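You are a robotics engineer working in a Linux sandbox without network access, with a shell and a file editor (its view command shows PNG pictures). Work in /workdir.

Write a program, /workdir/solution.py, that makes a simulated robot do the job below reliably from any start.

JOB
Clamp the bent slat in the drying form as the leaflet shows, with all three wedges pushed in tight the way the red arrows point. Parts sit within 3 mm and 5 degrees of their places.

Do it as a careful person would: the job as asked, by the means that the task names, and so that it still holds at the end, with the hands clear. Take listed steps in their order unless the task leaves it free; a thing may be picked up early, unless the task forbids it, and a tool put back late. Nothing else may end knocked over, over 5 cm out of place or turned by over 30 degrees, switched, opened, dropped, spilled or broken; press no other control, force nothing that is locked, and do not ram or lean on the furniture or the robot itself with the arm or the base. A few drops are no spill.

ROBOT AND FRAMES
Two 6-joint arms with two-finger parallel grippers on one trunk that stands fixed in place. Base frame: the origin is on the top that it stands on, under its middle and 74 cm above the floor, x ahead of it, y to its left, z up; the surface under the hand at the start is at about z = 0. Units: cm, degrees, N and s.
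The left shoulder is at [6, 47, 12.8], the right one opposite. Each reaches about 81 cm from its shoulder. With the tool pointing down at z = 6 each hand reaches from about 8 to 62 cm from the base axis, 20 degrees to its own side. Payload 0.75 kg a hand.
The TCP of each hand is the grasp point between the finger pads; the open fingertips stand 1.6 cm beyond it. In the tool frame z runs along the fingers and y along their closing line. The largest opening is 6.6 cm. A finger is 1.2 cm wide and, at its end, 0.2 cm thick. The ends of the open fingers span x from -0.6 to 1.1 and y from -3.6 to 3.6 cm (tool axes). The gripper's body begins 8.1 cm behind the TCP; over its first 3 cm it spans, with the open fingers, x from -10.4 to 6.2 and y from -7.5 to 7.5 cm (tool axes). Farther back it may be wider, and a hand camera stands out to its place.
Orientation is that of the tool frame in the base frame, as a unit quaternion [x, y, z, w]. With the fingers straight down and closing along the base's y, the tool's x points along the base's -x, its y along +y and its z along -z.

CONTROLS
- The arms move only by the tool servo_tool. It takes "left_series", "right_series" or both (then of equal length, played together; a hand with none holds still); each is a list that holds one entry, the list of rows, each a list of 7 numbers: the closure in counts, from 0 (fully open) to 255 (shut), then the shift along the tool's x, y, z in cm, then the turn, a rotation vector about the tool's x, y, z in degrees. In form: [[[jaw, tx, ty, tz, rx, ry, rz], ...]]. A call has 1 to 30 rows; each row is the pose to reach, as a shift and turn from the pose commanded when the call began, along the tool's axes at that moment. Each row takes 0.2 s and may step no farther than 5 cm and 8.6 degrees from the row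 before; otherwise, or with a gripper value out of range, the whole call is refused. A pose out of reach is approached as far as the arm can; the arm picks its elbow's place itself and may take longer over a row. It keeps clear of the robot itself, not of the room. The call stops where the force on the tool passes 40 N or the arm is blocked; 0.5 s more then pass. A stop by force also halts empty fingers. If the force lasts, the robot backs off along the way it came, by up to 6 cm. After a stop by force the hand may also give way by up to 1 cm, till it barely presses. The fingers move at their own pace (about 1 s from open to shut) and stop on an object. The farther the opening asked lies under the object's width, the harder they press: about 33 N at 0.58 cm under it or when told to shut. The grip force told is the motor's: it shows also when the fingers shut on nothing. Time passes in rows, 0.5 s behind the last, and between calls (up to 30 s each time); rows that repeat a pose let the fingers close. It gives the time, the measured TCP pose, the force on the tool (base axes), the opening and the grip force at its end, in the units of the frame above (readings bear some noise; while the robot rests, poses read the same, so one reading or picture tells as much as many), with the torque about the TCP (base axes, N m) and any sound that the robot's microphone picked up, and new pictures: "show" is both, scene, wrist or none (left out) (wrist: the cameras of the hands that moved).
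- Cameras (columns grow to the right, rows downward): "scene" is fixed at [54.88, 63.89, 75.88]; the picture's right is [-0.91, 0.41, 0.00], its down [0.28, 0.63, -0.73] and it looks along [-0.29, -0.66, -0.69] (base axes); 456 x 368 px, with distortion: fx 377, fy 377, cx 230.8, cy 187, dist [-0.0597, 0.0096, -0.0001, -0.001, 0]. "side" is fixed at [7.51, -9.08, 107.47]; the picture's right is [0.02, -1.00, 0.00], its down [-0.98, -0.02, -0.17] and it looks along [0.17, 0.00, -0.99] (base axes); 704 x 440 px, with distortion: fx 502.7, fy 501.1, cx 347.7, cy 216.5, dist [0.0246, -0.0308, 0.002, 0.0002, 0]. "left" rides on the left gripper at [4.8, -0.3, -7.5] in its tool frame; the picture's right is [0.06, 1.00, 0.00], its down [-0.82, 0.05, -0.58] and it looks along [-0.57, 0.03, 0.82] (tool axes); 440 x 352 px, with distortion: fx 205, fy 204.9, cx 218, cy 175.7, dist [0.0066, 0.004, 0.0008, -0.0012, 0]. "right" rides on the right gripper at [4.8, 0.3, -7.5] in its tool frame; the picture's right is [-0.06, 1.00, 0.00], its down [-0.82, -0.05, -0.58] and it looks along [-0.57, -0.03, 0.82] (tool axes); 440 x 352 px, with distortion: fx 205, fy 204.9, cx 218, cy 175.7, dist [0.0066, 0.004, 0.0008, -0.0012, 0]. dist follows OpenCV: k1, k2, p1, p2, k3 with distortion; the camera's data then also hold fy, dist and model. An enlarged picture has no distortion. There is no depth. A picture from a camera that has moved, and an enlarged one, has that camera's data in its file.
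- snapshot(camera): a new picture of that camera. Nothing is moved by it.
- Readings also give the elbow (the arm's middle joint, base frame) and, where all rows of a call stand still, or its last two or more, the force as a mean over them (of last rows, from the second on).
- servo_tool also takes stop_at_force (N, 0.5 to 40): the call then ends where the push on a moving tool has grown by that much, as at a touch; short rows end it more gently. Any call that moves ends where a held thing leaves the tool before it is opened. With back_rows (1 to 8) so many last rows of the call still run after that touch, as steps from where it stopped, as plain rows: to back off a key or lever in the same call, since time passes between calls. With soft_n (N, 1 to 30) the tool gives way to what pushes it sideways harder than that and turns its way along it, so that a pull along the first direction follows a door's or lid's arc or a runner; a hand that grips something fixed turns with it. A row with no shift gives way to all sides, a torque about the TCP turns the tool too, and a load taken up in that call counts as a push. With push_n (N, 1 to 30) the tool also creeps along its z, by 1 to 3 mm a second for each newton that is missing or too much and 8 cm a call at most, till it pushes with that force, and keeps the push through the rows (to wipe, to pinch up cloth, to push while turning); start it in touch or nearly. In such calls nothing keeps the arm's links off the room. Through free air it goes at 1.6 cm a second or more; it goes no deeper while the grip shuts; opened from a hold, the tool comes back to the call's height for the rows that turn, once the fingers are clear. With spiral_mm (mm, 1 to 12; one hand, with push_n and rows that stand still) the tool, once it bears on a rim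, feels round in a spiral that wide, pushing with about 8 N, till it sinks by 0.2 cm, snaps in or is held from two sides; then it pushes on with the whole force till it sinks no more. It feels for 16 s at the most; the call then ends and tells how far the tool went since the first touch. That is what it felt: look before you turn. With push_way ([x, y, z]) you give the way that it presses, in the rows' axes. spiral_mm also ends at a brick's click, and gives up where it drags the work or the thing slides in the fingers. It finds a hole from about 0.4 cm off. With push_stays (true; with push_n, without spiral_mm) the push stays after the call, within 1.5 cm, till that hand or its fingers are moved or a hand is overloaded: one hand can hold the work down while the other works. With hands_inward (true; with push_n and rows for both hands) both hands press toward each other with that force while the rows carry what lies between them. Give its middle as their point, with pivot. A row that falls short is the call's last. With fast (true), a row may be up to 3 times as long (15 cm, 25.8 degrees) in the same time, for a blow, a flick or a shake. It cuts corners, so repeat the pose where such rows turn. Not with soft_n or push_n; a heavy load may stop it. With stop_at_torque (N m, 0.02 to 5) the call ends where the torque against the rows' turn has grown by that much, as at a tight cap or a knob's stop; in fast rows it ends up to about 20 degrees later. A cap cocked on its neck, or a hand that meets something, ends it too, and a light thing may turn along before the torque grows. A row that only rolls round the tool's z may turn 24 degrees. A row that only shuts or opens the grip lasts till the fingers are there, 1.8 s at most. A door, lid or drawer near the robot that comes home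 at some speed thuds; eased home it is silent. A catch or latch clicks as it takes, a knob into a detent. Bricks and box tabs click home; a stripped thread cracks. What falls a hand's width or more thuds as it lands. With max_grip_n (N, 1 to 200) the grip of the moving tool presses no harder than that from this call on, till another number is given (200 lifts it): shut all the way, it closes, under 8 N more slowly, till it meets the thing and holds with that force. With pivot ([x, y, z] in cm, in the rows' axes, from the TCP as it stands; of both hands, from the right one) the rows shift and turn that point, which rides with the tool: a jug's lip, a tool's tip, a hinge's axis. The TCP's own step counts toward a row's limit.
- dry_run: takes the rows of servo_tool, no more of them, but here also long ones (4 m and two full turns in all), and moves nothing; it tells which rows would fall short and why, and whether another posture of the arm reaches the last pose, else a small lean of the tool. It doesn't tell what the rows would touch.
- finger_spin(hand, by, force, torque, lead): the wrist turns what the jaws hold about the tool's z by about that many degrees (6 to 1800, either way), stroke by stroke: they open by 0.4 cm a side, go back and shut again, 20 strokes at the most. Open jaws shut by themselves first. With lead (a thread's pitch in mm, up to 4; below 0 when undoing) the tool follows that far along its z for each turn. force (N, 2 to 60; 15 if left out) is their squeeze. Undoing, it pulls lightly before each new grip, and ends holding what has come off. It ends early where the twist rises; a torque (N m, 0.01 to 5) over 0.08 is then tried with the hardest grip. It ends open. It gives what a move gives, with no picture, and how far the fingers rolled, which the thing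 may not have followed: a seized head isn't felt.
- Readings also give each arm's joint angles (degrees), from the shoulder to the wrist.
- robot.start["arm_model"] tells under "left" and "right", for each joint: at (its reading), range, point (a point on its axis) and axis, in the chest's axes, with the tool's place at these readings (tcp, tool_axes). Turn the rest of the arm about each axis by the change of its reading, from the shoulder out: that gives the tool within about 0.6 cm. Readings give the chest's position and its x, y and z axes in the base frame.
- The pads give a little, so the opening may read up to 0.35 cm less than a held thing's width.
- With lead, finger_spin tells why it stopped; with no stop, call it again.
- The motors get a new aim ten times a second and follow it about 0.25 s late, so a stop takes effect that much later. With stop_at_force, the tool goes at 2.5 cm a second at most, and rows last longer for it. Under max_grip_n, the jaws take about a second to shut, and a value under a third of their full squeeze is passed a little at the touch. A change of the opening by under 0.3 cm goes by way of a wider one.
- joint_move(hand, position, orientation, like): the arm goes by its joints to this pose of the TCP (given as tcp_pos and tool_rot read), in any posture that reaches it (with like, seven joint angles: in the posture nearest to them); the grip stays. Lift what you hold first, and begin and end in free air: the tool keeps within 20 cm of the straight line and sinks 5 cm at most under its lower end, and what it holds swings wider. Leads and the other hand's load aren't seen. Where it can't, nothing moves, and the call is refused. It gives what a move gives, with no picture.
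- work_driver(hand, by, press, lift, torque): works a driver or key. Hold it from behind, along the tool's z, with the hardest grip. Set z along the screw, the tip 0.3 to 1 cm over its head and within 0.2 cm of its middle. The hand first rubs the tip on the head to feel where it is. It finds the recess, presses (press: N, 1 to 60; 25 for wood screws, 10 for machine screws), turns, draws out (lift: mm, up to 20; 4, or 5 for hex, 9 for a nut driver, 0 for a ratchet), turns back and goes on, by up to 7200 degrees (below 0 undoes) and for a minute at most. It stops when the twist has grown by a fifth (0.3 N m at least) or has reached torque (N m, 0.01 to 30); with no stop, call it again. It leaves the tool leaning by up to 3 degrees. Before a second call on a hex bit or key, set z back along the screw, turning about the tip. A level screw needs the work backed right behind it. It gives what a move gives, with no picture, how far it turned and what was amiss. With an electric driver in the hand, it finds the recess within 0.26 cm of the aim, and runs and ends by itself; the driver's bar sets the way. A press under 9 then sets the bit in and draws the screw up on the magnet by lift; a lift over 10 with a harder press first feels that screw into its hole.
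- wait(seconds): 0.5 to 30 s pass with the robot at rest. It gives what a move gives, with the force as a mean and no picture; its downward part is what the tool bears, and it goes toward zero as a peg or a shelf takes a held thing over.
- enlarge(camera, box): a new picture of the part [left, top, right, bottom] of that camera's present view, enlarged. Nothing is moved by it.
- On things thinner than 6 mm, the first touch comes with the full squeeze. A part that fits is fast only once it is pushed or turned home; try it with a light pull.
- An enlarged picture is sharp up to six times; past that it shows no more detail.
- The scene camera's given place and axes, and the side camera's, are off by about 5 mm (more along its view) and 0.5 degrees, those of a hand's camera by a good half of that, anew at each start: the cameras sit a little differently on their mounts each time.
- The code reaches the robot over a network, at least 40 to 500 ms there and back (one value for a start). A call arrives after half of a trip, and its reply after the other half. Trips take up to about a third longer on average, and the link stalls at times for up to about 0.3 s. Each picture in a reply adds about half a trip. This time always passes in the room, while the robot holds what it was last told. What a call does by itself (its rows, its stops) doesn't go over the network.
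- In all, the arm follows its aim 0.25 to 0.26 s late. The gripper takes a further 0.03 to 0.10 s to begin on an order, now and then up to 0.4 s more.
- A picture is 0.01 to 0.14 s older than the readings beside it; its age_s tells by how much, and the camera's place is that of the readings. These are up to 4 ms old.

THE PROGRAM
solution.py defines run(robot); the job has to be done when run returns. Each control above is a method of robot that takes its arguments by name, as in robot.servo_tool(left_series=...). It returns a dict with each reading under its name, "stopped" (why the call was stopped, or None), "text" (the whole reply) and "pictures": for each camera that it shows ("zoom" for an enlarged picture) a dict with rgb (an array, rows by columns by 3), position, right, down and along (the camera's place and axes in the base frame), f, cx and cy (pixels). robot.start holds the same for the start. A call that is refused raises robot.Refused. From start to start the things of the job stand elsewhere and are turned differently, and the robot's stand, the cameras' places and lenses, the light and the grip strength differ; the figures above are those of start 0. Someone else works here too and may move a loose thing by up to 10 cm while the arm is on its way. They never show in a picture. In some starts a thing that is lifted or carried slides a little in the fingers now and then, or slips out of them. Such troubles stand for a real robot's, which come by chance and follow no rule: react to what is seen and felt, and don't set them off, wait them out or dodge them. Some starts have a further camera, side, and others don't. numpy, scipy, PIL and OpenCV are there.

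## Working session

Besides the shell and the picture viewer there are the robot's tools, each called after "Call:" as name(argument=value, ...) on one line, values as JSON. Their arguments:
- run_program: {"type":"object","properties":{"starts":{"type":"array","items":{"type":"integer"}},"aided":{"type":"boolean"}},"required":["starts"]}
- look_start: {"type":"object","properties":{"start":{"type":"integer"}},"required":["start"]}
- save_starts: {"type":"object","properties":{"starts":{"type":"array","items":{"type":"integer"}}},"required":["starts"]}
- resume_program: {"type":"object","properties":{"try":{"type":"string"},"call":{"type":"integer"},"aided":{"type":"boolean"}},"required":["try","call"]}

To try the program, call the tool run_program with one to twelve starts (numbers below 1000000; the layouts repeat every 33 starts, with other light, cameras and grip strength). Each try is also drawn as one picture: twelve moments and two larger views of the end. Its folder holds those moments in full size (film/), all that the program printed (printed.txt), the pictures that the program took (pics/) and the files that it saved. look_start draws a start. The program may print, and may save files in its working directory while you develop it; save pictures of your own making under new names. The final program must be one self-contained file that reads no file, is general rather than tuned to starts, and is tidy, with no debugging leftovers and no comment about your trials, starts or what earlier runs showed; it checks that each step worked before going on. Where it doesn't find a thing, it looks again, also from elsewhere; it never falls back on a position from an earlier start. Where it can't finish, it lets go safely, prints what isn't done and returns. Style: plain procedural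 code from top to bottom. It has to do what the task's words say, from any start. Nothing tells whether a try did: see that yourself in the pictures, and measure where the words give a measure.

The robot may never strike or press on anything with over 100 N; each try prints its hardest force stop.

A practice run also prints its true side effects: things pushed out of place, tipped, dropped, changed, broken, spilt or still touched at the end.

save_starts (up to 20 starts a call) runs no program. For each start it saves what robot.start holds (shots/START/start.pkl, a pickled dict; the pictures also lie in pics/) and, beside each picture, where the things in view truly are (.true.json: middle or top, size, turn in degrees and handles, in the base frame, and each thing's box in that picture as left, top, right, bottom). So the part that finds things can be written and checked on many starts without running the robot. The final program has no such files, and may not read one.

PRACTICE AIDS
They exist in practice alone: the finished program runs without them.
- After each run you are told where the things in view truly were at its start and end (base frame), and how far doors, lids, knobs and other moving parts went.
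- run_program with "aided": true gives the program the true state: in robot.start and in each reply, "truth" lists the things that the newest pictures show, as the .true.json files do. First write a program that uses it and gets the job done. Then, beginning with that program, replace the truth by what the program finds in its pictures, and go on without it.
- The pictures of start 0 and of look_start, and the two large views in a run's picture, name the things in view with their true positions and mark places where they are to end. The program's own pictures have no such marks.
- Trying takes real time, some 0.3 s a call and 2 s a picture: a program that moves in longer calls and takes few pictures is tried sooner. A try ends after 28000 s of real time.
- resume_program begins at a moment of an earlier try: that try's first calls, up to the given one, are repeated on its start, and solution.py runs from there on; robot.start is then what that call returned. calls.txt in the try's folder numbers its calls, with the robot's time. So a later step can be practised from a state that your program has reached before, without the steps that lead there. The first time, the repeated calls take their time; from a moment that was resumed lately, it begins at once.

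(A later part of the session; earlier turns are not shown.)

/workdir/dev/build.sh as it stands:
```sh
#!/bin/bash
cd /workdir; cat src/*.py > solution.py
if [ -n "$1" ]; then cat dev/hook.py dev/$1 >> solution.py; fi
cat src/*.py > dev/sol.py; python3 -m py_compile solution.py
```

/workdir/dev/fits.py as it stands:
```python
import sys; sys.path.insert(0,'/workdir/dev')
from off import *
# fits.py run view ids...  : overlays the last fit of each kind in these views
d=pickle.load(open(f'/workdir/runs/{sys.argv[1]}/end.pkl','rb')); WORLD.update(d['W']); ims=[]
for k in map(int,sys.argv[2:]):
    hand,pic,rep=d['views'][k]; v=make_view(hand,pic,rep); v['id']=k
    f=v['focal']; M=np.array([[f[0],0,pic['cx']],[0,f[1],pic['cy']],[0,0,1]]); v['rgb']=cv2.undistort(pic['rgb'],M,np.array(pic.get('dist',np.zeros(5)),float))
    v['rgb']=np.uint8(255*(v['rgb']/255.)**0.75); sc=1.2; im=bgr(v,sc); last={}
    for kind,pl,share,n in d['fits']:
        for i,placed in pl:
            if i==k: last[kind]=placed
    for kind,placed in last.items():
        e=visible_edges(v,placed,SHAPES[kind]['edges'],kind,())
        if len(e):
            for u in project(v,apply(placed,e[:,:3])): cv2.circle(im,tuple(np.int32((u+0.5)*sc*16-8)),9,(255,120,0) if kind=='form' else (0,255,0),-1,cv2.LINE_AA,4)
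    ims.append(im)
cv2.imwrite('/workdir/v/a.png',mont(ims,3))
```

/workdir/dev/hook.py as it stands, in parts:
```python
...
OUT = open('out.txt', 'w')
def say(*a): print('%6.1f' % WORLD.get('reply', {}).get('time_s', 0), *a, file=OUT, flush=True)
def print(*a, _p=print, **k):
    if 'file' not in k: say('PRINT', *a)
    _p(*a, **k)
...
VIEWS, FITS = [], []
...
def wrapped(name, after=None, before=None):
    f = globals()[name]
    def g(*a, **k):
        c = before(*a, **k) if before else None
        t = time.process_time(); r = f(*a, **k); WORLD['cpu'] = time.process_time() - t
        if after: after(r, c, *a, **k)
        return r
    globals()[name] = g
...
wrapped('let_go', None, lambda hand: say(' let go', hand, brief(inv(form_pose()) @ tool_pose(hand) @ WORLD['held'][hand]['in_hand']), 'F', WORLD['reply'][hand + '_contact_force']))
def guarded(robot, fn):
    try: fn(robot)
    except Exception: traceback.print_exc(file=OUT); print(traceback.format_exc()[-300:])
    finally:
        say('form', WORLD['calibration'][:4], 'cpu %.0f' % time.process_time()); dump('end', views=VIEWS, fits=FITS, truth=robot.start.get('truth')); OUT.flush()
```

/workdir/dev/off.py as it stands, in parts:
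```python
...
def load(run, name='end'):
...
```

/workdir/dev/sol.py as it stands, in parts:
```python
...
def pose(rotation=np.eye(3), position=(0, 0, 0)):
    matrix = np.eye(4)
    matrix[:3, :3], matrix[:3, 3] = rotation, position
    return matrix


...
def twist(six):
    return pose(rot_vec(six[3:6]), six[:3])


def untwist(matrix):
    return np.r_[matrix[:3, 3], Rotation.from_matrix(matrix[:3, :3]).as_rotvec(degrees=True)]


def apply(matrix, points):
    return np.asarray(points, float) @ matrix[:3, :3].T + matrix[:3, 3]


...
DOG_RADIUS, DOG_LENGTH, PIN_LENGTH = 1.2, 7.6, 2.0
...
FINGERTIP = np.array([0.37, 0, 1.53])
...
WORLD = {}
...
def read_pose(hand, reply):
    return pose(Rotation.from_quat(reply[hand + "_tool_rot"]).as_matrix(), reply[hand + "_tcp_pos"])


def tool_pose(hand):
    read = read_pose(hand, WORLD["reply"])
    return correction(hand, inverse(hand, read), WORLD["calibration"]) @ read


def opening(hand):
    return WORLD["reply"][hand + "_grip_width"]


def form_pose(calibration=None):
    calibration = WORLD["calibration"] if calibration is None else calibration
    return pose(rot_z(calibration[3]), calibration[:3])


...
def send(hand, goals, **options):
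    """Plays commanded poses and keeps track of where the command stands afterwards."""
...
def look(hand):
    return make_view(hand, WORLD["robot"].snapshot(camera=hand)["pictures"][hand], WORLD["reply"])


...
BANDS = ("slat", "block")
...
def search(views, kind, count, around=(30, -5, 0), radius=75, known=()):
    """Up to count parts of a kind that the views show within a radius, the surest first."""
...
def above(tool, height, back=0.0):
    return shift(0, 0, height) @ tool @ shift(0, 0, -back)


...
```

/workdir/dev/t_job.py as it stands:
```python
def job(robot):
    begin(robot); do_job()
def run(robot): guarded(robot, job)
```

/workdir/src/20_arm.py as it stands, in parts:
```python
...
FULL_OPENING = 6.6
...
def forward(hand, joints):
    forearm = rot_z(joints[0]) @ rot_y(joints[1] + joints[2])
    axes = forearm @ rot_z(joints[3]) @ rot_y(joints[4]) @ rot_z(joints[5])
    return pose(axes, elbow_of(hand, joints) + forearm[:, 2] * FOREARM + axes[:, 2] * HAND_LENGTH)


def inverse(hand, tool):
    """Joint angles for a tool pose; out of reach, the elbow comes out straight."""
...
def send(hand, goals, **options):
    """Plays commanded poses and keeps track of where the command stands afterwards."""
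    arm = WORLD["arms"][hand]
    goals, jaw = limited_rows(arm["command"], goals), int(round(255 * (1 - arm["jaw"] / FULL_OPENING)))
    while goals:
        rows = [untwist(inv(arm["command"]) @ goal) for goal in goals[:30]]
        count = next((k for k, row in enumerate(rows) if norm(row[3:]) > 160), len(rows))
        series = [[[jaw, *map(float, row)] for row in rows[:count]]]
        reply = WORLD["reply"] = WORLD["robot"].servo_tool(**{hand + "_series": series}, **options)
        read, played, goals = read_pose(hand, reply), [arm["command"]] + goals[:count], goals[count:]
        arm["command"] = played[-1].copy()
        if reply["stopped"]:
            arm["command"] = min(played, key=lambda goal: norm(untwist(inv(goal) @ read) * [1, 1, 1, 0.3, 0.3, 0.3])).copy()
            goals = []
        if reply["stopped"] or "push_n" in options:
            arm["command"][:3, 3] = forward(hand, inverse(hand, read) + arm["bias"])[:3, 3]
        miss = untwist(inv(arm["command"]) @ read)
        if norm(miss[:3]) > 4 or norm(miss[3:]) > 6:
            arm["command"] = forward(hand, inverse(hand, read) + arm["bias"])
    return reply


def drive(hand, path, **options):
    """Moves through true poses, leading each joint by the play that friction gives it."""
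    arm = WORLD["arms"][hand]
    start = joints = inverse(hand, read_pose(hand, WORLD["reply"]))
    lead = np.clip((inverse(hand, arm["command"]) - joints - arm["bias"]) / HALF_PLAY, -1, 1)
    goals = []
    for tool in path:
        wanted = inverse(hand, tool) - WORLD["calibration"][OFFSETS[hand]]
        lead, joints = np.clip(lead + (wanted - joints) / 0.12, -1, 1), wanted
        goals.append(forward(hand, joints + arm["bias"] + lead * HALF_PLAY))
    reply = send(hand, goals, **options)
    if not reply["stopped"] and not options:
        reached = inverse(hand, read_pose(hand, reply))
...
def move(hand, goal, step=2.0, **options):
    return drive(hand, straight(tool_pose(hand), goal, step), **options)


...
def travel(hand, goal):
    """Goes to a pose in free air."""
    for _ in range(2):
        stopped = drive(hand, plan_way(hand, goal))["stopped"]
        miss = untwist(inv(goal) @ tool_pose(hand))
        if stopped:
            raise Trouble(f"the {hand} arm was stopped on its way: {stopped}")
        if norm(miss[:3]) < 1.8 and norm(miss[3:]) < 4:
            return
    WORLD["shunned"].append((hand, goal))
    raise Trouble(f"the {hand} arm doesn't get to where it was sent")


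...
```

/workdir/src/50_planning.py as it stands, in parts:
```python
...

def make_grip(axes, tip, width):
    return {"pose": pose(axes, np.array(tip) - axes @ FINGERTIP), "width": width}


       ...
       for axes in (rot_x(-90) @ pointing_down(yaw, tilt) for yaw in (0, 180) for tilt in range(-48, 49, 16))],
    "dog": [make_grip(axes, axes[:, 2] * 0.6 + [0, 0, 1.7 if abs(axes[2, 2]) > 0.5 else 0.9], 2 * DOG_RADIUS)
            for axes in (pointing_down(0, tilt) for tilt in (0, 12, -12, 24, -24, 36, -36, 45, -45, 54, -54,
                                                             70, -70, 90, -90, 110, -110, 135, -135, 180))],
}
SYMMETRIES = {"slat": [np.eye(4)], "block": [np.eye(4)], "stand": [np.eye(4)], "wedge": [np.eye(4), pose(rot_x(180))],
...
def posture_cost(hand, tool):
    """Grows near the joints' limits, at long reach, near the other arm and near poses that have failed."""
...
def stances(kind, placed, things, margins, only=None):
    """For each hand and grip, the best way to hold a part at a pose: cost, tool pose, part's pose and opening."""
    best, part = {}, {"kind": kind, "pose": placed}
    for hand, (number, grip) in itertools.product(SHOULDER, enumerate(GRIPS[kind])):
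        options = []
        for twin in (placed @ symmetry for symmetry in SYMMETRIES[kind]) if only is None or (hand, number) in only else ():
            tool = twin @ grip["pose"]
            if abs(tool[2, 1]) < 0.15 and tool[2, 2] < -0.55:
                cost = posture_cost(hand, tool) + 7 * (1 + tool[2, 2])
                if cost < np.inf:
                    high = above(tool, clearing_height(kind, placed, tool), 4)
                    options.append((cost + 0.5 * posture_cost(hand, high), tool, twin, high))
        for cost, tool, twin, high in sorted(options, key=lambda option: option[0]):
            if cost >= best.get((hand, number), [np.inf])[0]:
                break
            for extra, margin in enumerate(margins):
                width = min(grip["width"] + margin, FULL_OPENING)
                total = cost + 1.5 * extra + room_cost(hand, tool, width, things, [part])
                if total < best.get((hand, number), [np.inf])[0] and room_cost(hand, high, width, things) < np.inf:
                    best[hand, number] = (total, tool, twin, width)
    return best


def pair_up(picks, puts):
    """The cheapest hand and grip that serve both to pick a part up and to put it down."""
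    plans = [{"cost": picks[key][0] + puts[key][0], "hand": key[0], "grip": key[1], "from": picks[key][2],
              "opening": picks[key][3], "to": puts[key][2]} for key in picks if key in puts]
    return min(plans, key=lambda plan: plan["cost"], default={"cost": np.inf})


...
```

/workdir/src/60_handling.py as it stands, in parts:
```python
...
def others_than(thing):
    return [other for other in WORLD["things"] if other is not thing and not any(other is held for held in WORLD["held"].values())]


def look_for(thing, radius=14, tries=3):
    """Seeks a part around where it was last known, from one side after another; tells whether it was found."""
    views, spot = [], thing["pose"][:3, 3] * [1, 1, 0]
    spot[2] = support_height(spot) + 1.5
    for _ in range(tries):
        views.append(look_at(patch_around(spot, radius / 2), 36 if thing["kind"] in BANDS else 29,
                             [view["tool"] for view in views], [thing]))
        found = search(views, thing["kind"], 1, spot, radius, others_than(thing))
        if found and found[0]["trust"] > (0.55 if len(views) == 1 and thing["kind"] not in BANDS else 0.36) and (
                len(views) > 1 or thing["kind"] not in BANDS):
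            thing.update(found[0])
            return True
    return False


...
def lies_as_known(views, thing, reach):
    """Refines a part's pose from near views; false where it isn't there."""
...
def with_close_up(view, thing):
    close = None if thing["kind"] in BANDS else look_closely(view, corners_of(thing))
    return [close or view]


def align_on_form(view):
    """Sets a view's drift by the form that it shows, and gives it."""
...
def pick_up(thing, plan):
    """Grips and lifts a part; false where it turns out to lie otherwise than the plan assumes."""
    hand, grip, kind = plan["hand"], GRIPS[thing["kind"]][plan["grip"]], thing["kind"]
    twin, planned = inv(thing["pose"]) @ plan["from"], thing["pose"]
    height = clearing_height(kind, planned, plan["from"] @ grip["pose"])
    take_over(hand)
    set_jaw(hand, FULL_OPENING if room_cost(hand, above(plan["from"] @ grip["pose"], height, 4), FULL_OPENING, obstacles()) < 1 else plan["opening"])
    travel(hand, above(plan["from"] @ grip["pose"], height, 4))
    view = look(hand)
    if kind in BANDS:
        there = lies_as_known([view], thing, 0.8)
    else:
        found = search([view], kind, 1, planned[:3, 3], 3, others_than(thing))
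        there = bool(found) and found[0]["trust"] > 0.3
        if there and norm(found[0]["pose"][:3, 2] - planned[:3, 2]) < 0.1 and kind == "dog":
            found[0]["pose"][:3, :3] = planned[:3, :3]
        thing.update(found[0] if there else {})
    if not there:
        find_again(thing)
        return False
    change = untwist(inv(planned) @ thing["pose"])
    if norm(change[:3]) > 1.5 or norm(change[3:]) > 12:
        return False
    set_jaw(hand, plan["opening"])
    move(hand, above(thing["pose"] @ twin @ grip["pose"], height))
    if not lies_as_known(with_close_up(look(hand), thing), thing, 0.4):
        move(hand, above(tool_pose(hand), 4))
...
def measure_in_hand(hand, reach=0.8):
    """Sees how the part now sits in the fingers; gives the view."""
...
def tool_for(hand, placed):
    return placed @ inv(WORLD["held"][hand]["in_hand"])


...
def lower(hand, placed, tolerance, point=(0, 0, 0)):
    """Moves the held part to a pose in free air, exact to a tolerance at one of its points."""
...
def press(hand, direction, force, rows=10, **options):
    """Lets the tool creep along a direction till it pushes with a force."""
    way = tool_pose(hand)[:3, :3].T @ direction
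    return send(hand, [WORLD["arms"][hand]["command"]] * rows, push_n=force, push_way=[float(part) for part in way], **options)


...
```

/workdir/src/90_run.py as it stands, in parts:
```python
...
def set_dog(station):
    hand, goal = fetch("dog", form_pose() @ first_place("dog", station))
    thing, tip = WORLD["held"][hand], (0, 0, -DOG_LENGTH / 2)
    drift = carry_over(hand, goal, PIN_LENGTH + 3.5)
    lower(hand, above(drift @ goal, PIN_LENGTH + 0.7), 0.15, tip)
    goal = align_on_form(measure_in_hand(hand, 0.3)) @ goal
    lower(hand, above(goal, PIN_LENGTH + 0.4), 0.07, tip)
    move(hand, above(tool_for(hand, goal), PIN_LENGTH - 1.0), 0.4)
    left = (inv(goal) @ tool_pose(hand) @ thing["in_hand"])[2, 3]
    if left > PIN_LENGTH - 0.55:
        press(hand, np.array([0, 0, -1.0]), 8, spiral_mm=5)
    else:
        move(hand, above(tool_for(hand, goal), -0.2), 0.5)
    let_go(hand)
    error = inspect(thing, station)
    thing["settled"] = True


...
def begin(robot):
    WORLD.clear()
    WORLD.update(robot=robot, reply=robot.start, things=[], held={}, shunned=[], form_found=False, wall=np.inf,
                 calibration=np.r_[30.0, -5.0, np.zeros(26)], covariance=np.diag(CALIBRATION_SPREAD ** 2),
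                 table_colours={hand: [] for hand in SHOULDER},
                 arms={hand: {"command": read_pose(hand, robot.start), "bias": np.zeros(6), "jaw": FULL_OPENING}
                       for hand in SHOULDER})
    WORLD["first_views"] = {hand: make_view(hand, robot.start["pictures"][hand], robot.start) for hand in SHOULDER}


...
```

```bash
cd /workdir && cut -c1-230 runs/011_start7/out.txt | sed -n 2,200p | grep -v "^ *File\|^ *[~^]*$"
```

```text
  89.1   search slat [2, 6, 7, 8] ['[35.63 24.22  2.61] yaw -83.0 tilt 0.1 t0.72'] cpu 2.1
  89.1   search block [2, 6, 7, 8] ['[42.68 37.26  1.4 ] yaw 73.4 tilt 0.5 t0.75'] cpu 2.3
  89.1   search wedge [2, 6, 7, 8] ['[ 28.62 -37.15   1.99] yaw -26.4 tilt 0.2 t0.78', '[ 38.24 -42.16   1.92] yaw -113.0 tilt 0.3 t0.74', '[ 18.76 -25.02   1.93] yaw 24.6 tilt 0.2 t0.70'] cpu 3.6
  89.1   search dog [2, 6, 7, 8] ['[ 24.67 -15.78   3.63] yaw -135.6 tilt 0.3 t0.75', '[ 19.24 -11.2    3.73] yaw 94.1 tilt 0.1 t0.64', '[48.49 -4.33  3.72] yaw 169.9 tilt 0.2 t0.53'] cpu 8.6
  89.1   plan slat [35.63 24.22  2.61] cost 1.0 left 7 True cpu 0.9
  89.1  PICK slat left [36.36 24.31  4.26] yaw -173.0 tilt 14.1 -> [33.38 -0.68  6.71] yaw -89.5 tilt 14.0
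 117.0    lies slat True v[21] share 0.91 n 87 change [-0.05 -0.08  0.02 -0.01 -0.01  0.61]
 121.4    lies slat True v[22] share 0.94 n 91 change [-0.02 -0.05 -0.01 -0.04 -0.01  0.1 ]
 128.5  pick slat True opening 1.15
 134.5    in hand v[23] share 1.00 n 45 change [-0.04  0.05  0.1   2.27 -0.1  -0.34] opening 1.15
 134.5    form v[23] share 0.97 n 94 [ 0.06  0.05  0.04 -0.01 -0.1  -0.04]
 140.0  let go left [-1.46 -0.1   5.31] yaw 0.1 tilt 0.7 F [1.1, -1.3, 7.4]
 153.6    form v[24] share 0.91 n 270 [-0.01  0.07  0.03  0.08  0.   -0.07]
 153.6    lies slat True v[24] share 0.92 n 147 change [-0.11  0.32  0.1   0.26  0.41 -0.96]
 153.6  ERROR slat None [-1.57  0.23  0.2  -0.2  -0.11 -0.91]
 153.6  push slat left [32.07 -1.08  5.45] yaw 172.1 tilt 25.0 length 1.94
 167.9     send left {'stop_at_force': 12} moved [ 1.49 -0.65  0.2 ] F [-3.5, 6.0, 0.0]  []
 175.8    form v[25] share 0.89 n 190 [ 0.01  0.06  0.    0.04 -0.01 -0.04]
 175.8    lies slat True v[25] share 0.99 n 159 change [-0.02  0.21 -0.    0.    0.06 -0.56]
 175.8  ERROR slat None [-0.02  0.21 -0.    0.    0.06 -0.56]
 175.8   plan block [42.68 37.26  1.4 ] cost 0.7 left 14 True cpu 0.8
 175.8  PICK block left [42.67 37.26  2.57] yaw 163.3 tilt 13.9 -> [30.29 -1.43  5.29] yaw 90.5 tilt 14.0
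 182.8    lies block True v[26] share 0.95 n 89 change [ 0.15 -0.08 -0.   -0.04  0.09  0.08]
 187.1    lies block True v[27] share 0.94 n 90 change [ 0.03 -0.12 -0.04 -0.07  0.12  0.02]
 197.4  pick block True opening 1.94
 203.2    in hand v[28] share 0.97 n 63 change [-0.09 -0.06  0.02 -0.25 -0.12 -0.18] opening 1.92
 203.2    form v[28] share 1.00 n 36 [ 0.11  0.08  0.06  0.05 -0.05 -0.01]
 212.6  let go left [-4.58 -0.11  4.53] yaw -0.0 tilt 0.5 F [-0.4, 1.8, 1.3]
 221.2    form v[29] share 0.91 n 169 [ 0.04  0.08  0.03  0.12 -0.03  0.04]
 221.2    lies block True v[29] share 0.96 n 128 change [-0.15  0.36 -0.22  0.1  -0.17 -0.58]
 221.2  ERROR block None [-3.13  0.24  0.06 -0.23 -0.6  -0.62]
 221.2  push block left [28.03 -0.79  5.16] yaw 0.1 tilt 21.8 length 3.49
 241.3     send left {'stop_at_force': 12} moved [ 3.53 -0.45  0.29] F [-3.6, 5.5, 0.2]  []
 254.1    form v[30] share 0.92 n 199 [ 0.03  0.07  0.02  0.06 -0.02 -0.05]
 254.1    lies block True v[30] share 0.96 n 148 change [-0.05 -0.08 -0.14 -0.27 -0.72 -0.02]
 254.1  ERROR block None [-0.05 -0.08 -0.14 -0.27 -0.72 -0.02]
 254.1   plan dog [ 24.67 -15.78   3.63] cost 2.8 right 4 True cpu 2.9
 254.1   plan dog [ 19.24 -11.2    3.73] cost 1.8 left 3 True cpu 2.9
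 254.1   plan dog [48.49 -4.33  3.72] cost 2.9 right 6 True cpu 2.6
 254.1  PICK dog left [ 18.83 -10.61   6.13] yaw -56.0 tilt 24.0 -> [31.58 10.49  6.82] yaw -134.5 tilt 24.0
 274.6   search dog [31] ['[ 19.35 -11.45   3.83] yaw 110.0 tilt 6.3 t0.26'] cpu 0.6
 285.7   search dog [32] ['[ 19.61 -13.91   1.05] yaw -83.5 tilt 89.8 t0.55'] cpu 1.9
 297.8   search dog [32, 33] ['[ 19.29 -11.22   3.53] yaw 14.3 tilt 0.1 t0.81'] cpu 1.1
 297.8  pick dog False opening 6.62
 297.8   plan dog [ 24.67 -15.78   3.63] cost 2.8 right 4 True cpu 2.9
 297.8   plan dog [ 19.29 -11.22   3.53] cost 1.8 left 4 True cpu 2.7
 297.8   plan dog [48.49 -4.33  3.72] cost 2.9 right 6 True cpu 2.5
 297.8  PICK dog left [ 19.28 -11.18   6.23] yaw 104.2 tilt 24.1 -> [31.03  9.98  7.12] yaw -179.5 tilt 24.0
 317.6   search dog [34] ['[ 20.38 -13.8    1.05] yaw 112.8 tilt 89.4 t0.39'] cpu 0.7
 317.6  pick dog False opening 6.62
 317.6   plan dog [ 24.67 -15.78   3.63] cost 2.8 right 4 True cpu 2.3
 317.6   plan dog [ 20.38 -13.8    1.05] cost inf None None True cpu 1.3
 317.6   plan dog [48.49 -4.33  3.72] cost 2.9 right 6 True cpu 2.5
 317.6  PICK dog right [ 24.7  -15.78   6.33] yaw -0.6 tilt 23.7 -> [31.05  9.94  7.12] yaw -119.5 tilt 24.0
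 339.7   search dog [35] ['[ 22.34 -15.45   1.06] yaw 2.6 tilt 89.9 t0.17'] cpu 0.7
 345.3   search dog [36] ['[ 24.56 -15.73   3.62] yaw -62.3 tilt 0.1 t0.44'] cpu 2.2
 354.8   search dog [36, 37] ['[ 24.6  -15.71   3.66] yaw 116.0 tilt 0.2 t0.59'] cpu 1.1
 354.8  pick dog False opening 6.61
 354.8   plan dog [ 24.6  -15.71   3.66] cost 2.8 right 4 True cpu 2.2
 354.8   plan dog [ 20.38 -13.8    1.05] cost inf None None True cpu 1.3
 354.8   plan dog [48.49 -4.33  3.72] cost 2.9 right 6 True cpu 2.2
 354.8  PICK dog right [ 24.59 -15.68   6.36] yaw 116.0 tilt 23.8 -> [31.05  9.94  7.12] yaw -119.5 tilt 24.0
 370.3   search dog [38] ['[ 24.7  -15.89   3.6 ] yaw 97.8 tilt 0.1 t0.64'] cpu 0.8
 375.0    lies dog True v[40] share 0.97 n 68 change [ 0.01 -0.04  0.03  0.14 -0.07  0.45]
 384.8  pick dog True opening 2.27
 394.1    in hand v[42] share 0.98 n 50 change [ 0.04 -0.07  0.05  0.22  0.36 -0.4 ] opening 2.27
 394.1    form v[41] share 0.98 n 52 [ 0.1  -0.01  0.07 -0.02 -0.07 -0.07]
 398.2    in hand v[44] share 0.94 n 49 change [ 0.01 -0.01  0.1  -0.41  0.84  0.16] opening 2.27
 398.2    form v[43] share 0.94 n 44 [ 0.1   0.    0.05 -0.03 -0.07 -0.11]
 424.7     send right {'push_n': 8, 'spiral_mm': 5} moved [ 0.04  0.33 -1.91] F [-3.8, -13.3, 11.4]  []
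 424.7  let go right [-3.56 11.81  4.33] yaw 59.1 tilt 1.9 F [-3.8, -13.3, 11.4]
 435.6    form v[45] share 0.86 n 85 [ 0.1   0.01  0.06 -0.09 -0.02  0.02]
 435.6    lies dog True v[46] share 1.00 n 59 change [-0.24  0.08  0.07  0.28  2.41 -0.23]
 435.6  ERROR dog 0 [ 0.05  0.23 -0.15 -0.1   0.54 58.84]
 435.6   plan dog [ 20.38 -13.8    1.05] cost 7.0 right 9 True cpu 1.3
 435.6   plan dog [48.49 -4.33  3.72] cost 1.9 right 3 True cpu 2.5
 435.6  PICK dog right [48.18 -4.98  6.12] yaw 64.9 tilt 24.2 -> [28.71 -1.56  6.82] yaw 30.5 tilt 24.0
 451.4   search dog [47] ['[48.69 -4.2   3.62] yaw -24.6 tilt 0.1 t0.37'] cpu 0.8
 455.8    lies dog True v[49] share 1.00 n 24 change [-0.09  0.16 -0.07 -0.   -0.    0.  ]
 463.1     settle right left 0.78 [-0.21 -0.35 -1.3 ] in 7.3 s
 468.8     settle right left 0.65 [-0.17 -0.34 -1.03] in 4.1 s
Traceback (most recent call last):
<run_path>.Trouble: the fingers don't get round the dog
 468.8 PRINT 1730, in g
    t = time.process_time(); r = f(*a, **k); WORLD['cpu'] = time.process_time() - t
    raise Trouble(f"the fingers don't get round the {kind}")
<run_path>.Trouble: the fingers don't get round the dog
 468.8 form [34.99 -1.4  -0.13  0.51] cpu 96
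```

```bash
cd /workdir && head -c 600 runs/011_start7/calls.txt; awk 'NR>=150 && NR<=175' runs/011_start7/calls.txt | cut -c1-200; python3 dev/fits.py 011_start7 31 34 35 47 41 43 42 44 46
```

```text
1 3.5 s servo_tool
2 5.4 s servo_tool
3 5.7 s snapshot
4 12.3 s servo_tool
5 12.6 s snapshot
6 18.3 s servo_tool
7 18.6 s snapshot
8 22.2 s servo_tool
9 22.5 s snapshot
10 24.3 s servo_tool
11 27.5 s servo_tool
12 27.8 s snapshot
13 31.4 s servo_tool
14 31.7 s snapshot
15 36.8 s servo_tool
16 37.1 s snapshot
17 40.3 s servo_tool
18 40.6 s snapshot
19 43.0 s servo_tool
20 43.3 s snapshot
21 45.5 s servo_tool
22 45.9 s snapshot
23 48.3 s servo_tool
24 48.6 s snapshot
25 55.1 s servo_tool
26 58.9 s servo_tool
27 59.2 s snapshot
28 64.8 s servo_tool
29 65.1 s snapshot
30 70.8 s servo_tool
31 71.1 150 383.0 s servo_tool
151 384.8 s servo_tool
152 392.7 s servo_tool
153 394.1 s servo_tool
154 394.4 s snapshot
155 394.9 s enlarge
156 396.4 s servo_tool
157 398.2 s servo_tool
158 398.5 s snapshot
159 399.0 s enlarge
160 400.6 s servo_tool
161 401.6 s servo_tool
162 402.6 s servo_tool
163 403.8 s servo_tool
164 406.1 s servo_tool
165 424.7 s servo_tool
166 427.6 s servo_tool
167 430.4 s servo_tool
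168 433.9 s servo_tool
169 435.6 s servo_tool
170 435.9 s snapshot
171 436.6 s enlarge
172 442.2 s servo_tool
173 449.1 s servo_tool
174 451.4 s servo_tool
175 451.6 s snapshot
```

View /workdir/v/a.png

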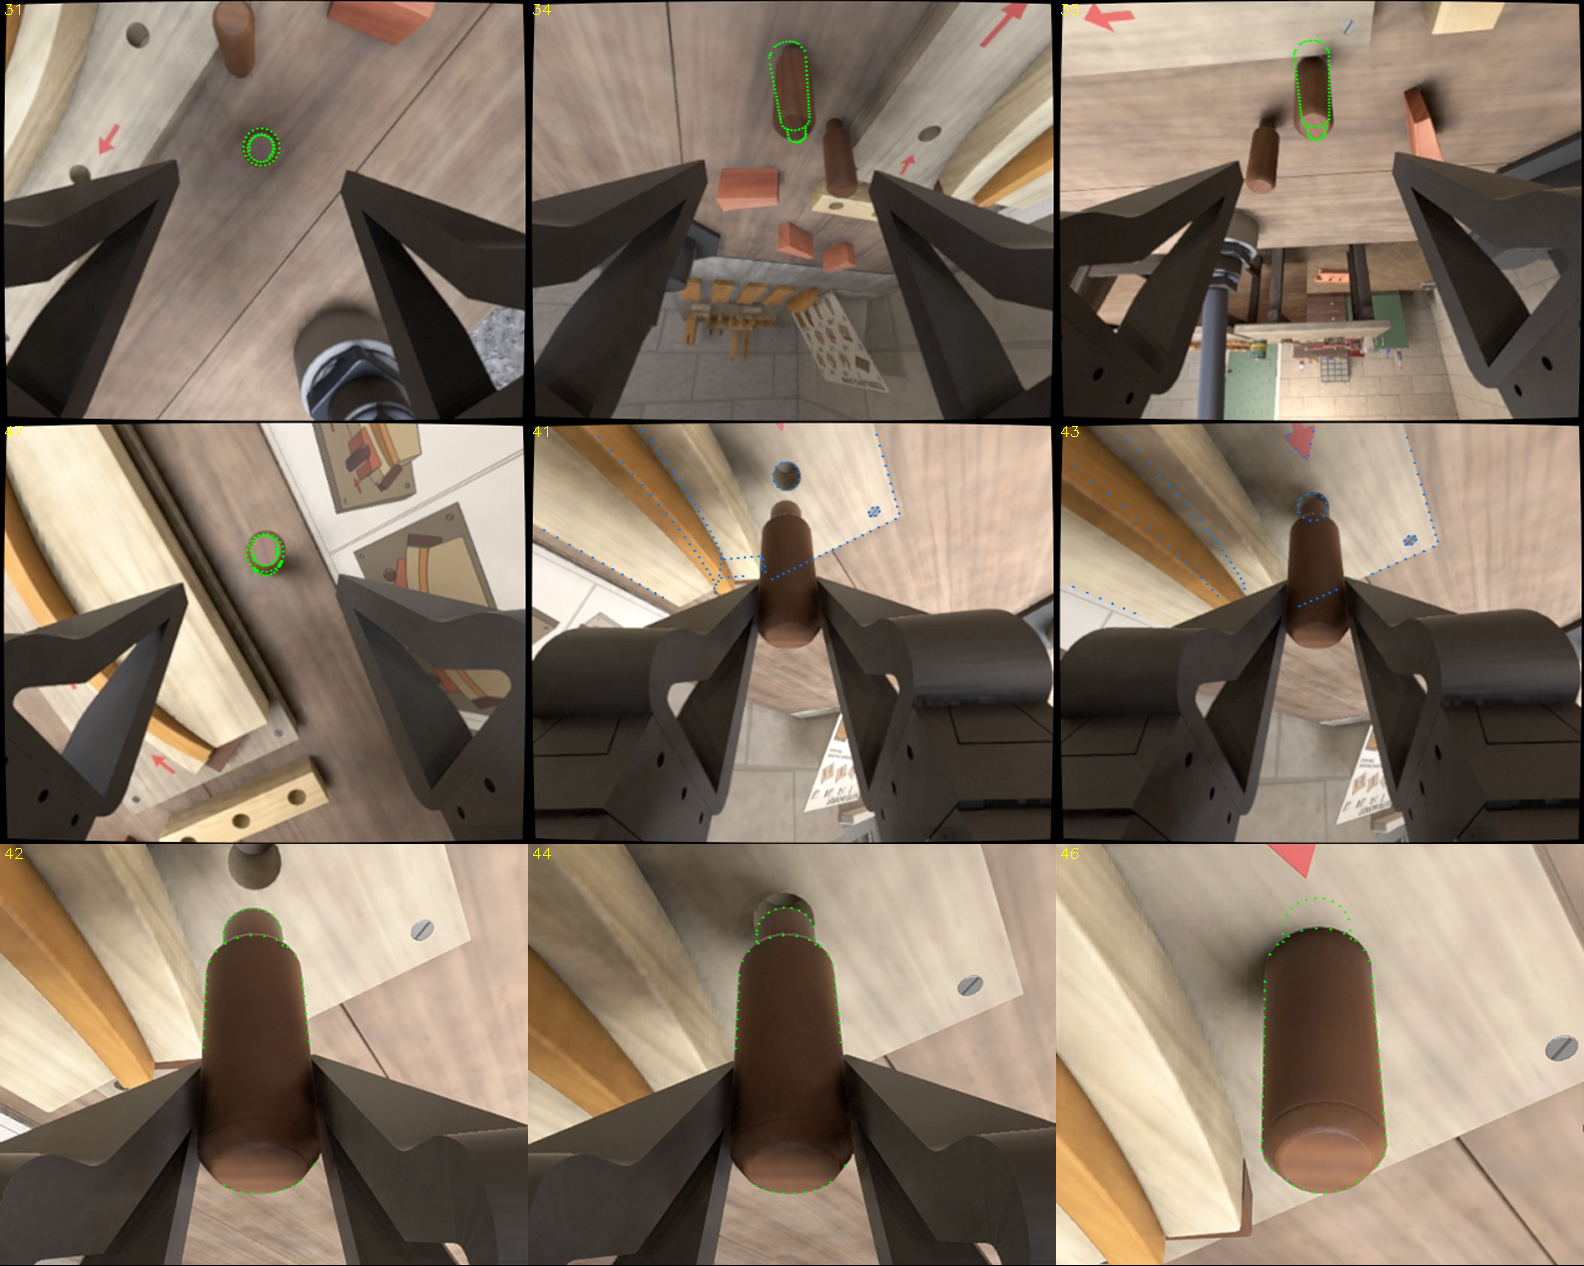

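```bash
cd /workdir && cat > dev/t_pin.py <<'E'
def job(robot):
    d = pickle.load(open('/workdir/runs/011_start7/end.pkl', 'rb'))
    WORLD.update(d['W']); WORLD.update(robot=robot, reply=robot.start, held={})
    hand = 'right'; arm = WORLD['arms'][hand]; arm['command'] = read_pose(hand, robot.start); arm['bias'] = np.zeros(6); arm['jaw'] = 0
    def show(tag): say(tag, apply(inv(form_pose()) @ tool_pose(hand), FINGERTIP), 'cmd', arm['command'][:3, 3] - read_pose(hand, WORLD['reply'])[:3, 3], WORLD['reply'][hand + '_contact_force'], opening(hand), [t['centre'] for t in WORLD['reply'].get('truth', []) if t['name'] == 'bench dog' and t['centre'][1] > 5])
    show('start')
    for k in range(6):
        send(hand, [above(arm['command'], -0.15), above(arm['command'], -0.3)], show='wrist'); show('down')
    say(WORLD['reply']['text'])
    arm['jaw'] = 2.9; send(hand, [arm['command']] * 4, show='wrist'); show('open')
    arm['jaw'] = 3.6; send(hand, [arm['command']] * 4, show='wrist'); show('open')
    send(hand, [above(arm['command'], 8)], show='wrist'); show('up')
    say(robot.dry_run(right_series=[[[100, 0, 0, 0, 0, 0, 0], [100, 0, 0, 200, 0, 0, 0]]])['text'])
    r = WORLD['reply']
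    goal = above(read_pose(hand, r), 1)
    WORLD['reply'] = robot.joint_move(hand=hand, position=list(map(float, goal[:3, 3])), orientation=list(map(float, Rotation.from_matrix(goal[:3, :3]).as_quat())), like=r['right_joint angles'])
    arm['command'] = goal; show('joint_move'); say(WORLD['reply']['text'])
    send(hand, [arm['command']] * 2); show('hold')
    send(hand, [above(arm['command'], 1)] * 2); show('up1')
    send(hand, [above(arm['command'], -1)] * 2); show('down1')
def run(robot): guarded(robot, job)
E
dev/build.sh t_pin.py
```

```text
(no output)
```

Call:
resume_program(try="011_start7", call=163, aided=true)

```text
start 7: the program ran to its end; ended at 413 s after 10 calls; force stops 0; side effects: none; picture: runs/012_start7/film.png
truly, at the start (base frame, cm): bent slat middle [36.0, 22.5, 2.6], turned -173.0 degrees; curved clamping block middle [43.6, 38.8, 1.5], turned -17.0 degrees; bench dog middle [24.5, -15.8, 3.8], turned -104.0 degrees; wedge middle [37.9, -42.3, 2.1], turned 67.0 degrees; bench dog middle [48.6, -4.6, 3.8], turned -50.0 degrees; wedge middle [18.5, -25.0, 2.1], turned -156.0 degrees; bench dog middle [19.1, -11.2, 3.8], turned -174.0 degrees; wedge middle [28.3, -37.3, 2.1], turned 153.0 degrees; dog stand middle [35.0, -25.0, 1.3], turned -90.0 degrees; leaflet middle [62.7, -1.5, 13.3], turned -90.0 degrees
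truly, at the end (base frame, cm): bent slat middle [36.5, -1.3, 5.4], turned -90.0 degrees; curved clamping block middle [35.0, -1.5, 4.3], turned -90.0 degrees; bench dog middle [31.1, 9.9, 4.6], turned 8.0 degrees; wedge middle [37.9, -42.3, 2.1], turned 67.0 degrees; bench dog middle [48.6, -4.6, 3.8], turned -50.0 degrees; wedge middle [18.5, -25.0, 2.1], turned -156.0 degrees; bench dog middle [19.1, -11.2, 3.8], turned -174.0 degrees; wedge middle [28.3, -37.3, 2.1], turned 153.0 degrees; leaflet middle [62.7, -1.5, 13.3], turned -90.0 degrees; wide splat middle [31.2, 64.7, 1.0], turned -1.0 degrees; narrow slat middle [22.5, 64.7, 1.0], turned 2.0 degrees; narrow slat middle [39.7, 64.7, 1.0], turned -3.0 degrees; dog stand middle [35.0, -25.0, 1.3], turned -90.0 degrees; round peg middle [47.0, 64.0, 2.3], turned -90.0 degrees; peg stand middle [47.0, 66.5, 0.9], turned -90.0 degrees; round peg middle [47.0, 69.0, 2.3], turned -90.0 degrees
^^^^^^^^^^^^^^^^^^^^^^^^^^^^^^^^^^^^^^^^^^^^^^^^^^^^^^^^^^^^
    return self._answer()
           ~~~~~~~~~~~~^^
Refused: 200 is not a number from -150 to 150
```

```bash
cd /workdir && cat runs/$(ls runs | tail -1)/out.txt | grep -v "^left\|    send\|^chest" | cut -c1-260
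```

```text
 398.8 start [-3.64 11.58  8.22] cmd [0. 0. 0.] [-0.8, -0.2, -2.4] 2.24 [[31.0, 9.6, 7.0]]
 400.1 down [-3.64 11.64  8.29] cmd [ 0.   -0.06 -0.37] [1.3, 3.0, -0.6] 2.24 [[31.1, 9.7, 7.1]]
 401.4 down [-3.53 11.75  8.36] cmd [-0.11 -0.16 -0.73] [1.7, 5.0, 1.3] 2.24 [[31.1, 9.8, 7.2]]
 402.9 down [-3.5  11.85  8.37] cmd [-0.13 -0.25 -1.04] [1.7, 3.8, 1.3] 2.24 [[31.2, 9.9, 7.2]]
 404.2 down [-3.51 11.87  8.3 ] cmd [-0.12 -0.27 -1.27] [1.0, 3.1, 1.6] 2.24 [[31.2, 9.9, 7.1]]
 405.6 down [-3.55 11.8   7.81] cmd [-0.08 -0.2  -1.08] [1.5, 4.4, 1.8] 2.24 [[31.2, 9.8, 6.6]]
 407.0 down [-3.47 11.84  7.72] cmd [-0.16 -0.23 -1.28] [1.0, 2.5, 1.1] 2.24 [[31.2, 9.9, 6.5]]
 407.0 time_s: 407.0
right_tcp_pos: [31.47, 9.63, 9.16]
right_tool_rot: [-0.49, 0.843, 0.106, 0.196]
right_contact_force: [1.0, 2.5, 1.1]
right_ft_torque: [-0.15, 0.02, 0.01]
right_grip_width: 2.24
right_grasp_force: 32.2
right_joint angles: [66.9, 40.1, 0.0, 58.9, -4.4, 55.6, 8.2]
right_elbow: [15.44, -25.06, 31.63]
right joints allow a turn about the tool's z of: [160.0, -180.0]
 408.9 open [-3.44 11.78  7.65] cmd [-0.19 -0.18 -1.21] [1.6, 2.4, 1.7] 2.86 [[31.1, 9.9, 4.6]]
 410.7 open [-3.44 11.76  7.59] cmd [-0.19 -0.16 -1.16] [0.9, 2.9, 2.1] 3.53 [[31.1, 9.9, 4.6]]
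 412.1 up [-3.42 11.74 14.  ] cmd [-0.24 -0.15  0.42] [-1.6, -1.1, -2.2] 3.53 [[31.1, 9.9, 4.6]]
Traceback (most recent call last):
  File "solution.py", line 1753, in guarded
    try: fn(robot)
         ~~^^^^^^^
  File "solution.py", line 1769, in job
    say(robot.dry_run(right_series=[[[100, 0, 0, 0, 0, 0, 0], [100, 0, 0, 200, 0, 0, 0]]])['text'])
        ~~~~~~~~~~~~~^^^^^^^^^^^^^^^^^^^^^^^^^^^^^^^^^^^^^^^^^^^^^^^^^^^^^^^^^^^^^^^^^^^^^
Refused: 200 is not a number from -150 to 150
 412.1 PRINT ^^^^^^^^^^^^^^^^^^^^^^^^^^^^^^^^^^^^^^^^^^^^^^^^^^^^^^^^^^^^
    return self._answer()
           ~~~~~~~~~~~~^^
Refused: 200 is not a number from -150 to 150

 412.1 form [34.99 -1.4  -0.13  0.51] cpu 2
```

```bash
cd /workdir
python3 - <<'E'
s=open('dev/t_pin.py').read()
i=s.index("    for k in range(6)"); j=s.index("    r = WORLD['reply']")
s=s[:i]+'''    send(hand, [above(arm['command'], 4)]); show('up')
    say(robot.dry_run(right_series=[[[100, 0, 0, 0, 0, 0, 0], [100, 0, 0, -100, 0, 0, 0]]])['text'])
'''+s[j:]
s=s.replace("def run(","""    r = send(hand, [above(arm['command'], -0.3 * k) for k in range(1, 28)], stop_at_force=6); show('force'); say(r['text'])
    send(hand, [arm['command']] * 2); show('hold')
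def run(""")
open('dev/t_pin.py','w').write(s)
E
dev/build.sh t_pin.py
```

```text
(no output)
```

Call:
resume_program(try="011_start7", call=163)

```text
start 7: the program ran to its end; ended at 410 s after 8 calls; force stops 0; side effects: df dog1 is still touched; picture: runs/013_start7/film.png
truly, at the start (base frame, cm): bent slat middle [36.0, 22.5, 2.6], turned -173.0 degrees; curved clamping block middle [43.6, 38.8, 1.5], turned -17.0 degrees; bench dog middle [24.5, -15.8, 3.8], turned -104.0 degrees; wedge middle [37.9, -42.3, 2.1], turned 67.0 degrees; bench dog middle [48.6, -4.6, 3.8], turned -50.0 degrees; wedge middle [18.5, -25.0, 2.1], turned -156.0 degrees; bench dog middle [19.1, -11.2, 3.8], turned -174.0 degrees; wedge middle [28.3, -37.3, 2.1], turned 153.0 degrees; dog stand middle [35.0, -25.0, 1.3], turned -90.0 degrees; leaflet middle [62.7, -1.5, 13.3], turned -90.0 degrees
truly, at the end (base frame, cm): bent slat middle [36.5, -1.3, 5.4], turned -90.0 degrees; curved clamping block middle [35.0, -1.5, 4.3], turned -90.0 degrees; bench dog middle [30.8, 9.2, 6.7], turned 16.0 degrees; wedge middle [37.9, -42.3, 2.1], turned 67.0 degrees; bench dog middle [48.6, -4.6, 3.8], turned -50.0 degrees; wedge middle [18.5, -25.0, 2.1], turned -156.0 degrees; bench dog middle [19.1, -11.2, 3.8], turned -174.0 degrees; wedge middle [28.3, -37.3, 2.1], turned 153.0 degrees; leaflet middle [62.7, -1.5, 13.3], turned -90.0 degrees; wide splat middle [31.2, 64.7, 1.0], turned -1.0 degrees; dog stand middle [35.0, -25.0, 1.3], turned -90.0 degrees; narrow slat middle [22.5, 64.7, 1.0], turned 2.0 degrees; narrow slat middle [39.7, 64.7, 1.0], turned -3.0 degrees; round peg middle [47.0, 64.0, 2.3], turned -90.0 degrees; peg stand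 middle [47.0, 66.5, 0.9], turned -90.0 degrees; round peg middle [47.0, 69.0, 2.3], turned -90.0 degrees
```

```bash
cd /workdir && cat runs/$(ls runs | tail -1)/out.txt | grep -v "^left\|    send\|^chest" | cut -c1-360
```

```text
 398.8 start [-3.64 11.58  8.22] cmd [0. 0. 0.] [-0.8, -0.2, -2.4] 2.24 []
 399.8 up [-3.61 11.61 11.55] cmd [-0.05 -0.03  0.66] [0.6, 1.3, -3.4] 2.24 []
 399.8 right hand would fall short: row 2 (row 2: the arm is stretched; short by 74.1 cm and 0.0 degrees; no clear posture reaches the last pose from here)
 401.1 joint_move [-3.7  11.31 11.54] cmd [0.07 0.27 1.  ] [-2.9, -9.8, -2.2] 2.24 []
 401.1 time_s: 401.1
right_tcp_pos: [31.29, 9.16, 13.02]
right_tool_rot: [-0.491, 0.849, 0.089, 0.174]
right_contact_force: [-2.9, -9.8, -2.2]
right_ft_torque: [0.11, -0.1, 0.02]
right_grip_width: 2.24
right_grasp_force: 31.8
right_joint angles: [67.0, 40.6, 0.0, 49.8, -4.1, 67.5, 7.7]
right_elbow: [15.4, -24.75, 31.91]
 402.3 hold [-3.69 11.34 11.52] cmd [0.06 0.24 1.02] [-3.6, -8.4, -3.3] 2.24 []
 403.5 up1 [-3.71 11.31 12.39] cmd [0.08 0.27 1.15] [-3.1, -8.5, -2.6] 2.24 []
 404.7 down1 [-3.62 11.55 11.98] cmd [0.   0.04 0.56] [0.8, 2.0, 2.3] 2.24 []
 408.8 force [-3.66 11.49  7.77] cmd [-0. -0. -0.] [0.5, 0.5, 1.2] 2.24 []
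 408.8 time_s: 408.8
right_tcp_pos: [31.31, 9.34, 9.24]
right_tool_rot: [-0.492, 0.847, 0.093, 0.179]
right_contact_force: [0.5, 0.5, 1.2]
right_ft_torque: [0.22, -0.11, 0.04]
right_grip_width: 2.24
right_grasp_force: 32.7
right_joint angles: [67.0, 41.2, 0.0, 56.1, -4.3, 59.8, 8.0]
right_elbow: [15.77, -24.62, 31.3]
right joints allow a turn about the tool's z of: [160.0, -180.0]
stopped in row 16 (right hand): the force on the tool changed by as much as was asked; the commanded pose now lies on the row's line, as far along as the tool got
 410.0 hold [-3.83 11.24  7.82] cmd [ 0.15  0.23 -0.06] [-3.7, -7.8, -2.1] 2.24 []
 410.0 form [34.99 -1.4  -0.13  0.51] cpu 1
```

```bash
cd /workdir
python3 - <<'E'
def sub(path, old, new, count=1):
    s=open(path).read(); assert old in s, (path, old); open(path,'w').write(s.replace(old,new,count))
a='src/20_arm.py'
sub(a,'''        if reply["stopped"]:
            arm["command"] = min(played, key=lambda goal: norm(untwist(inv(goal) @ read) * [1, 1, 1, 0.3, 0.3, 0.3])).copy()
            goals = []
        if reply["stopped"] or "push_n" in options:
            arm["command"][:3, 3] = forward(hand, inverse(hand, read) + arm["bias"])[:3, 3]
        miss = untwist(inv(arm["command"]) @ read)
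        if norm(miss[:3]) > 4 or norm(miss[3:]) > 6:
            arm["command"] = forward(hand, inverse(hand, read) + arm["bias"])
    return reply
''','''        if reply["stopped"]:
            line = [a @ twist(untwist(inv(a) @ b) * share) for a, b in zip(played, played[1:]) for share in np.linspace(0, 1, 5)]
            arm["command"] = min(line, key=lambda goal: norm(untwist(inv(goal) @ read) * [1, 1, 1, 0.3, 0.3, 0.3]))
            arm["in_step"], goals = False, []
        miss = untwist(inv(arm["command"]) @ read)
        if norm(miss[:3]) > 4 or norm(miss[3:]) > 6 or "push_n" in options:
            arm["command"], arm["in_step"] = forward(hand, inverse(hand, read) + arm["bias"]), False
    return reply


def get_in_step(hand):
    """In free air, makes the command known again: rows count from it, and a stop or a push leaves it uncertain."""
    arm = WORLD["arms"][hand]
    if not arm["in_step"]:
        command = forward(hand, inverse(hand, read_pose(hand, WORLD["reply"])) + arm["bias"])
        try:
            WORLD["reply"] = WORLD["robot"].joint_move(
                hand=hand, position=command[:3, 3].tolist(), orientation=Rotation.from_matrix(command[:3, :3]).as_quat().tolist(),
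                like=list(WORLD["reply"][hand + "_joint angles"]))
            arm["command"], arm["in_step"] = command, True
        except WORLD["robot"].Refused as refusal:
            print("the command stays as estimated:", refusal)
''')
sub(a,'''    """Goes to a pose in free air."""
    for _ in range(2):
''','''    """Goes to a pose in free air."""
    for _ in range(2):
        get_in_step(hand)
''')
sub('src/90_run.py','"jaw": FULL_OPENING}','"jaw": FULL_OPENING, "in_step": False}')
p='src/50_planning.py'
sub(p,'''def make_grip(axes, tip, width):
    return {"pose": pose(axes, np.array(tip) - axes @ FINGERTIP), "width": width}
''','''def make_grip(axes, tip, width, cost=0.0):
    return {"pose": pose(axes, np.array(tip) - axes @ FINGERTIP), "width": width, "cost": cost}


def dog_grip(tilt):
    """Grips that have the camera look along the dog cost more, since they show little of it and hide the hole."""
    axes = pointing_down(0, tilt)
    tip = axes[:, 2] * 0.6 + [0, 0, 1.7 if abs(tilt) < 60 else 0.9]
    return make_grip(axes, tip, 2 * DOG_RADIUS, 4 * np.exp(-((tilt - 25) / 22) ** 2))
''')
sub(p,'''    "dog": [make_grip(axes, axes[:, 2] * 0.6 + [0, 0, 1.7 if abs(axes[2, 2]) > 0.5 else 0.9], 2 * DOG_RADIUS)
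            for axes in (pointing_down(0, tilt) for tilt in (0, 12, -12, 24, -24, 36, -36, 45, -45, 54, -54,
                                                             70, -70, 90, -90, 110, -110, 135, -135, 180))],
''','''    "dog": [dog_grip(side * tilt) for tilt in (12, 24, 36, 45, 54, 70, 90, 110, 135) for side in (1, -1)] + [dog_grip(0), dog_grip(180)],
''')
sub(p,'''    plans = [{"cost": picks[key][0] + puts[key][0],''','''    plans = [{"cost": picks[key][0] + puts[key][0],''')
sub(p,'cost = posture_cost(hand, tool) + 7 * (1 + tool[2, 2])\n                if','cost = posture_cost(hand, tool) + 7 * (1 + tool[2, 2]) + grip["cost"] / 2\n                if')
h='src/60_handling.py'
sub(h,'''    view = look(hand)
    if kind in BANDS:
        there = lies_as_known([view], thing, 0.8)
    else:
        found = search([view], kind, 1, planned[:3, 3], 3, others_than(thing))
        there = bool(found) and found[0]["trust"] > 0.3
        if there and norm(found[0]["pose"][:3, 2] - planned[:3, 2]) < 0.1 and kind == "dog":
            found[0]["pose"][:3, :3] = planned[:3, :3]
        thing.update(found[0] if there else {})
    if not there:
''','''    if not lies_as_known(with_close_up(look(hand), thing), thing, 0.9):
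''')
sub(h,'''        found = search(views, thing["kind"], 1, spot, radius, others_than(thing))
        if found and found[0]["trust"] > (0.55 if len(views) == 1 and thing["kind"] not in BANDS else 0.36) and (
                len(views) > 1 or thing["kind"] not in BANDS):
''','''        found = search(views, thing["kind"], 1, spot, radius, others_than(thing)) if len(views) > 1 else []
        if found and found[0]["trust"] > 0.36:
''')
r='src/90_run.py'
sub(r,'''    lower(hand, above(drift @ goal, PIN_LENGTH + 0.7), 0.15, tip)
    goal = align_on_form(measure_in_hand(hand, 0.3)) @ goal
    lower(hand, above(goal, PIN_LENGTH + 0.4), 0.07, tip)
    move(hand, above(tool_for(hand, goal), PIN_LENGTH - 1.0), 0.4)
    left = (inv(goal) @ tool_pose(hand) @ thing["in_hand"])[2, 3]
    if left > PIN_LENGTH - 0.55:
        press(hand, np.array([0, 0, -1.0]), 8, spiral_mm=5)
    else:
        move(hand, above(tool_for(hand, goal), -0.2), 0.5)
''','''    move(hand, above(tool_for(hand, drift @ goal), PIN_LENGTH + 2.0))
    goal = align_on_form(measure_in_hand(hand, 0.3)) @ goal
    for height in (1.4, 0.9, 0.4, -0.2, -0.8, -1.3):
        move(hand, above(tool_for(hand, goal), PIN_LENGTH + height), 0.4)
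        say('    glide', height, apply(tool_pose(hand) @ thing["in_hand"], tip) - apply(above(goal, PIN_LENGTH + height), tip))
''')
k='dev/hook.py'
sub(k,"def guarded(","""LOG = []
wrapped('send', lambda r, c, hand, goals, **o: LOG.append(dict(hand=hand, cmd=inverse(hand, WORLD['arms'][hand]['command']), read=inverse(hand, read_pose(hand, r)), before=c, t=r['time_s'], ok=WORLD['arms'][hand]['in_step'] and not o, held=hand in WORLD['held'], path=np.array([inverse(hand, g) for g in goals]))), lambda hand, *a, **k: (inverse(hand, WORLD['arms'][hand]['command']), inverse(hand, read_pose(hand, WORLD['reply']))))
def guarded(""")
sub(k,"views=VIEWS, fits=FITS,","views=VIEWS, fits=FITS, log=LOG,")
sub(k,"except Exception: traceback.print_exc(file=OUT); print(traceback.format_exc()[-300:])","except Exception as e: say('EXC', [(f.name, f.lineno) for f in traceback.extract_tb(e.__traceback__) if f.name != 'g'][2:]); print(repr(e)[:200])")
E
dev/build.sh t_job.py; cat > dev/o.sh <<'E'
#!/bin/bash
# o.sh run [from-time] : shows a run's log
d=$(ls -d /workdir/runs/$1* | tail -1); awk -v t=${2:-0} -v u=${3:-99999} '$1>=t && $1<=u' $d/out.txt | cut -c1-${W:-200}
E
chmod +x dev/o.sh
```

```text
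(no output)
```

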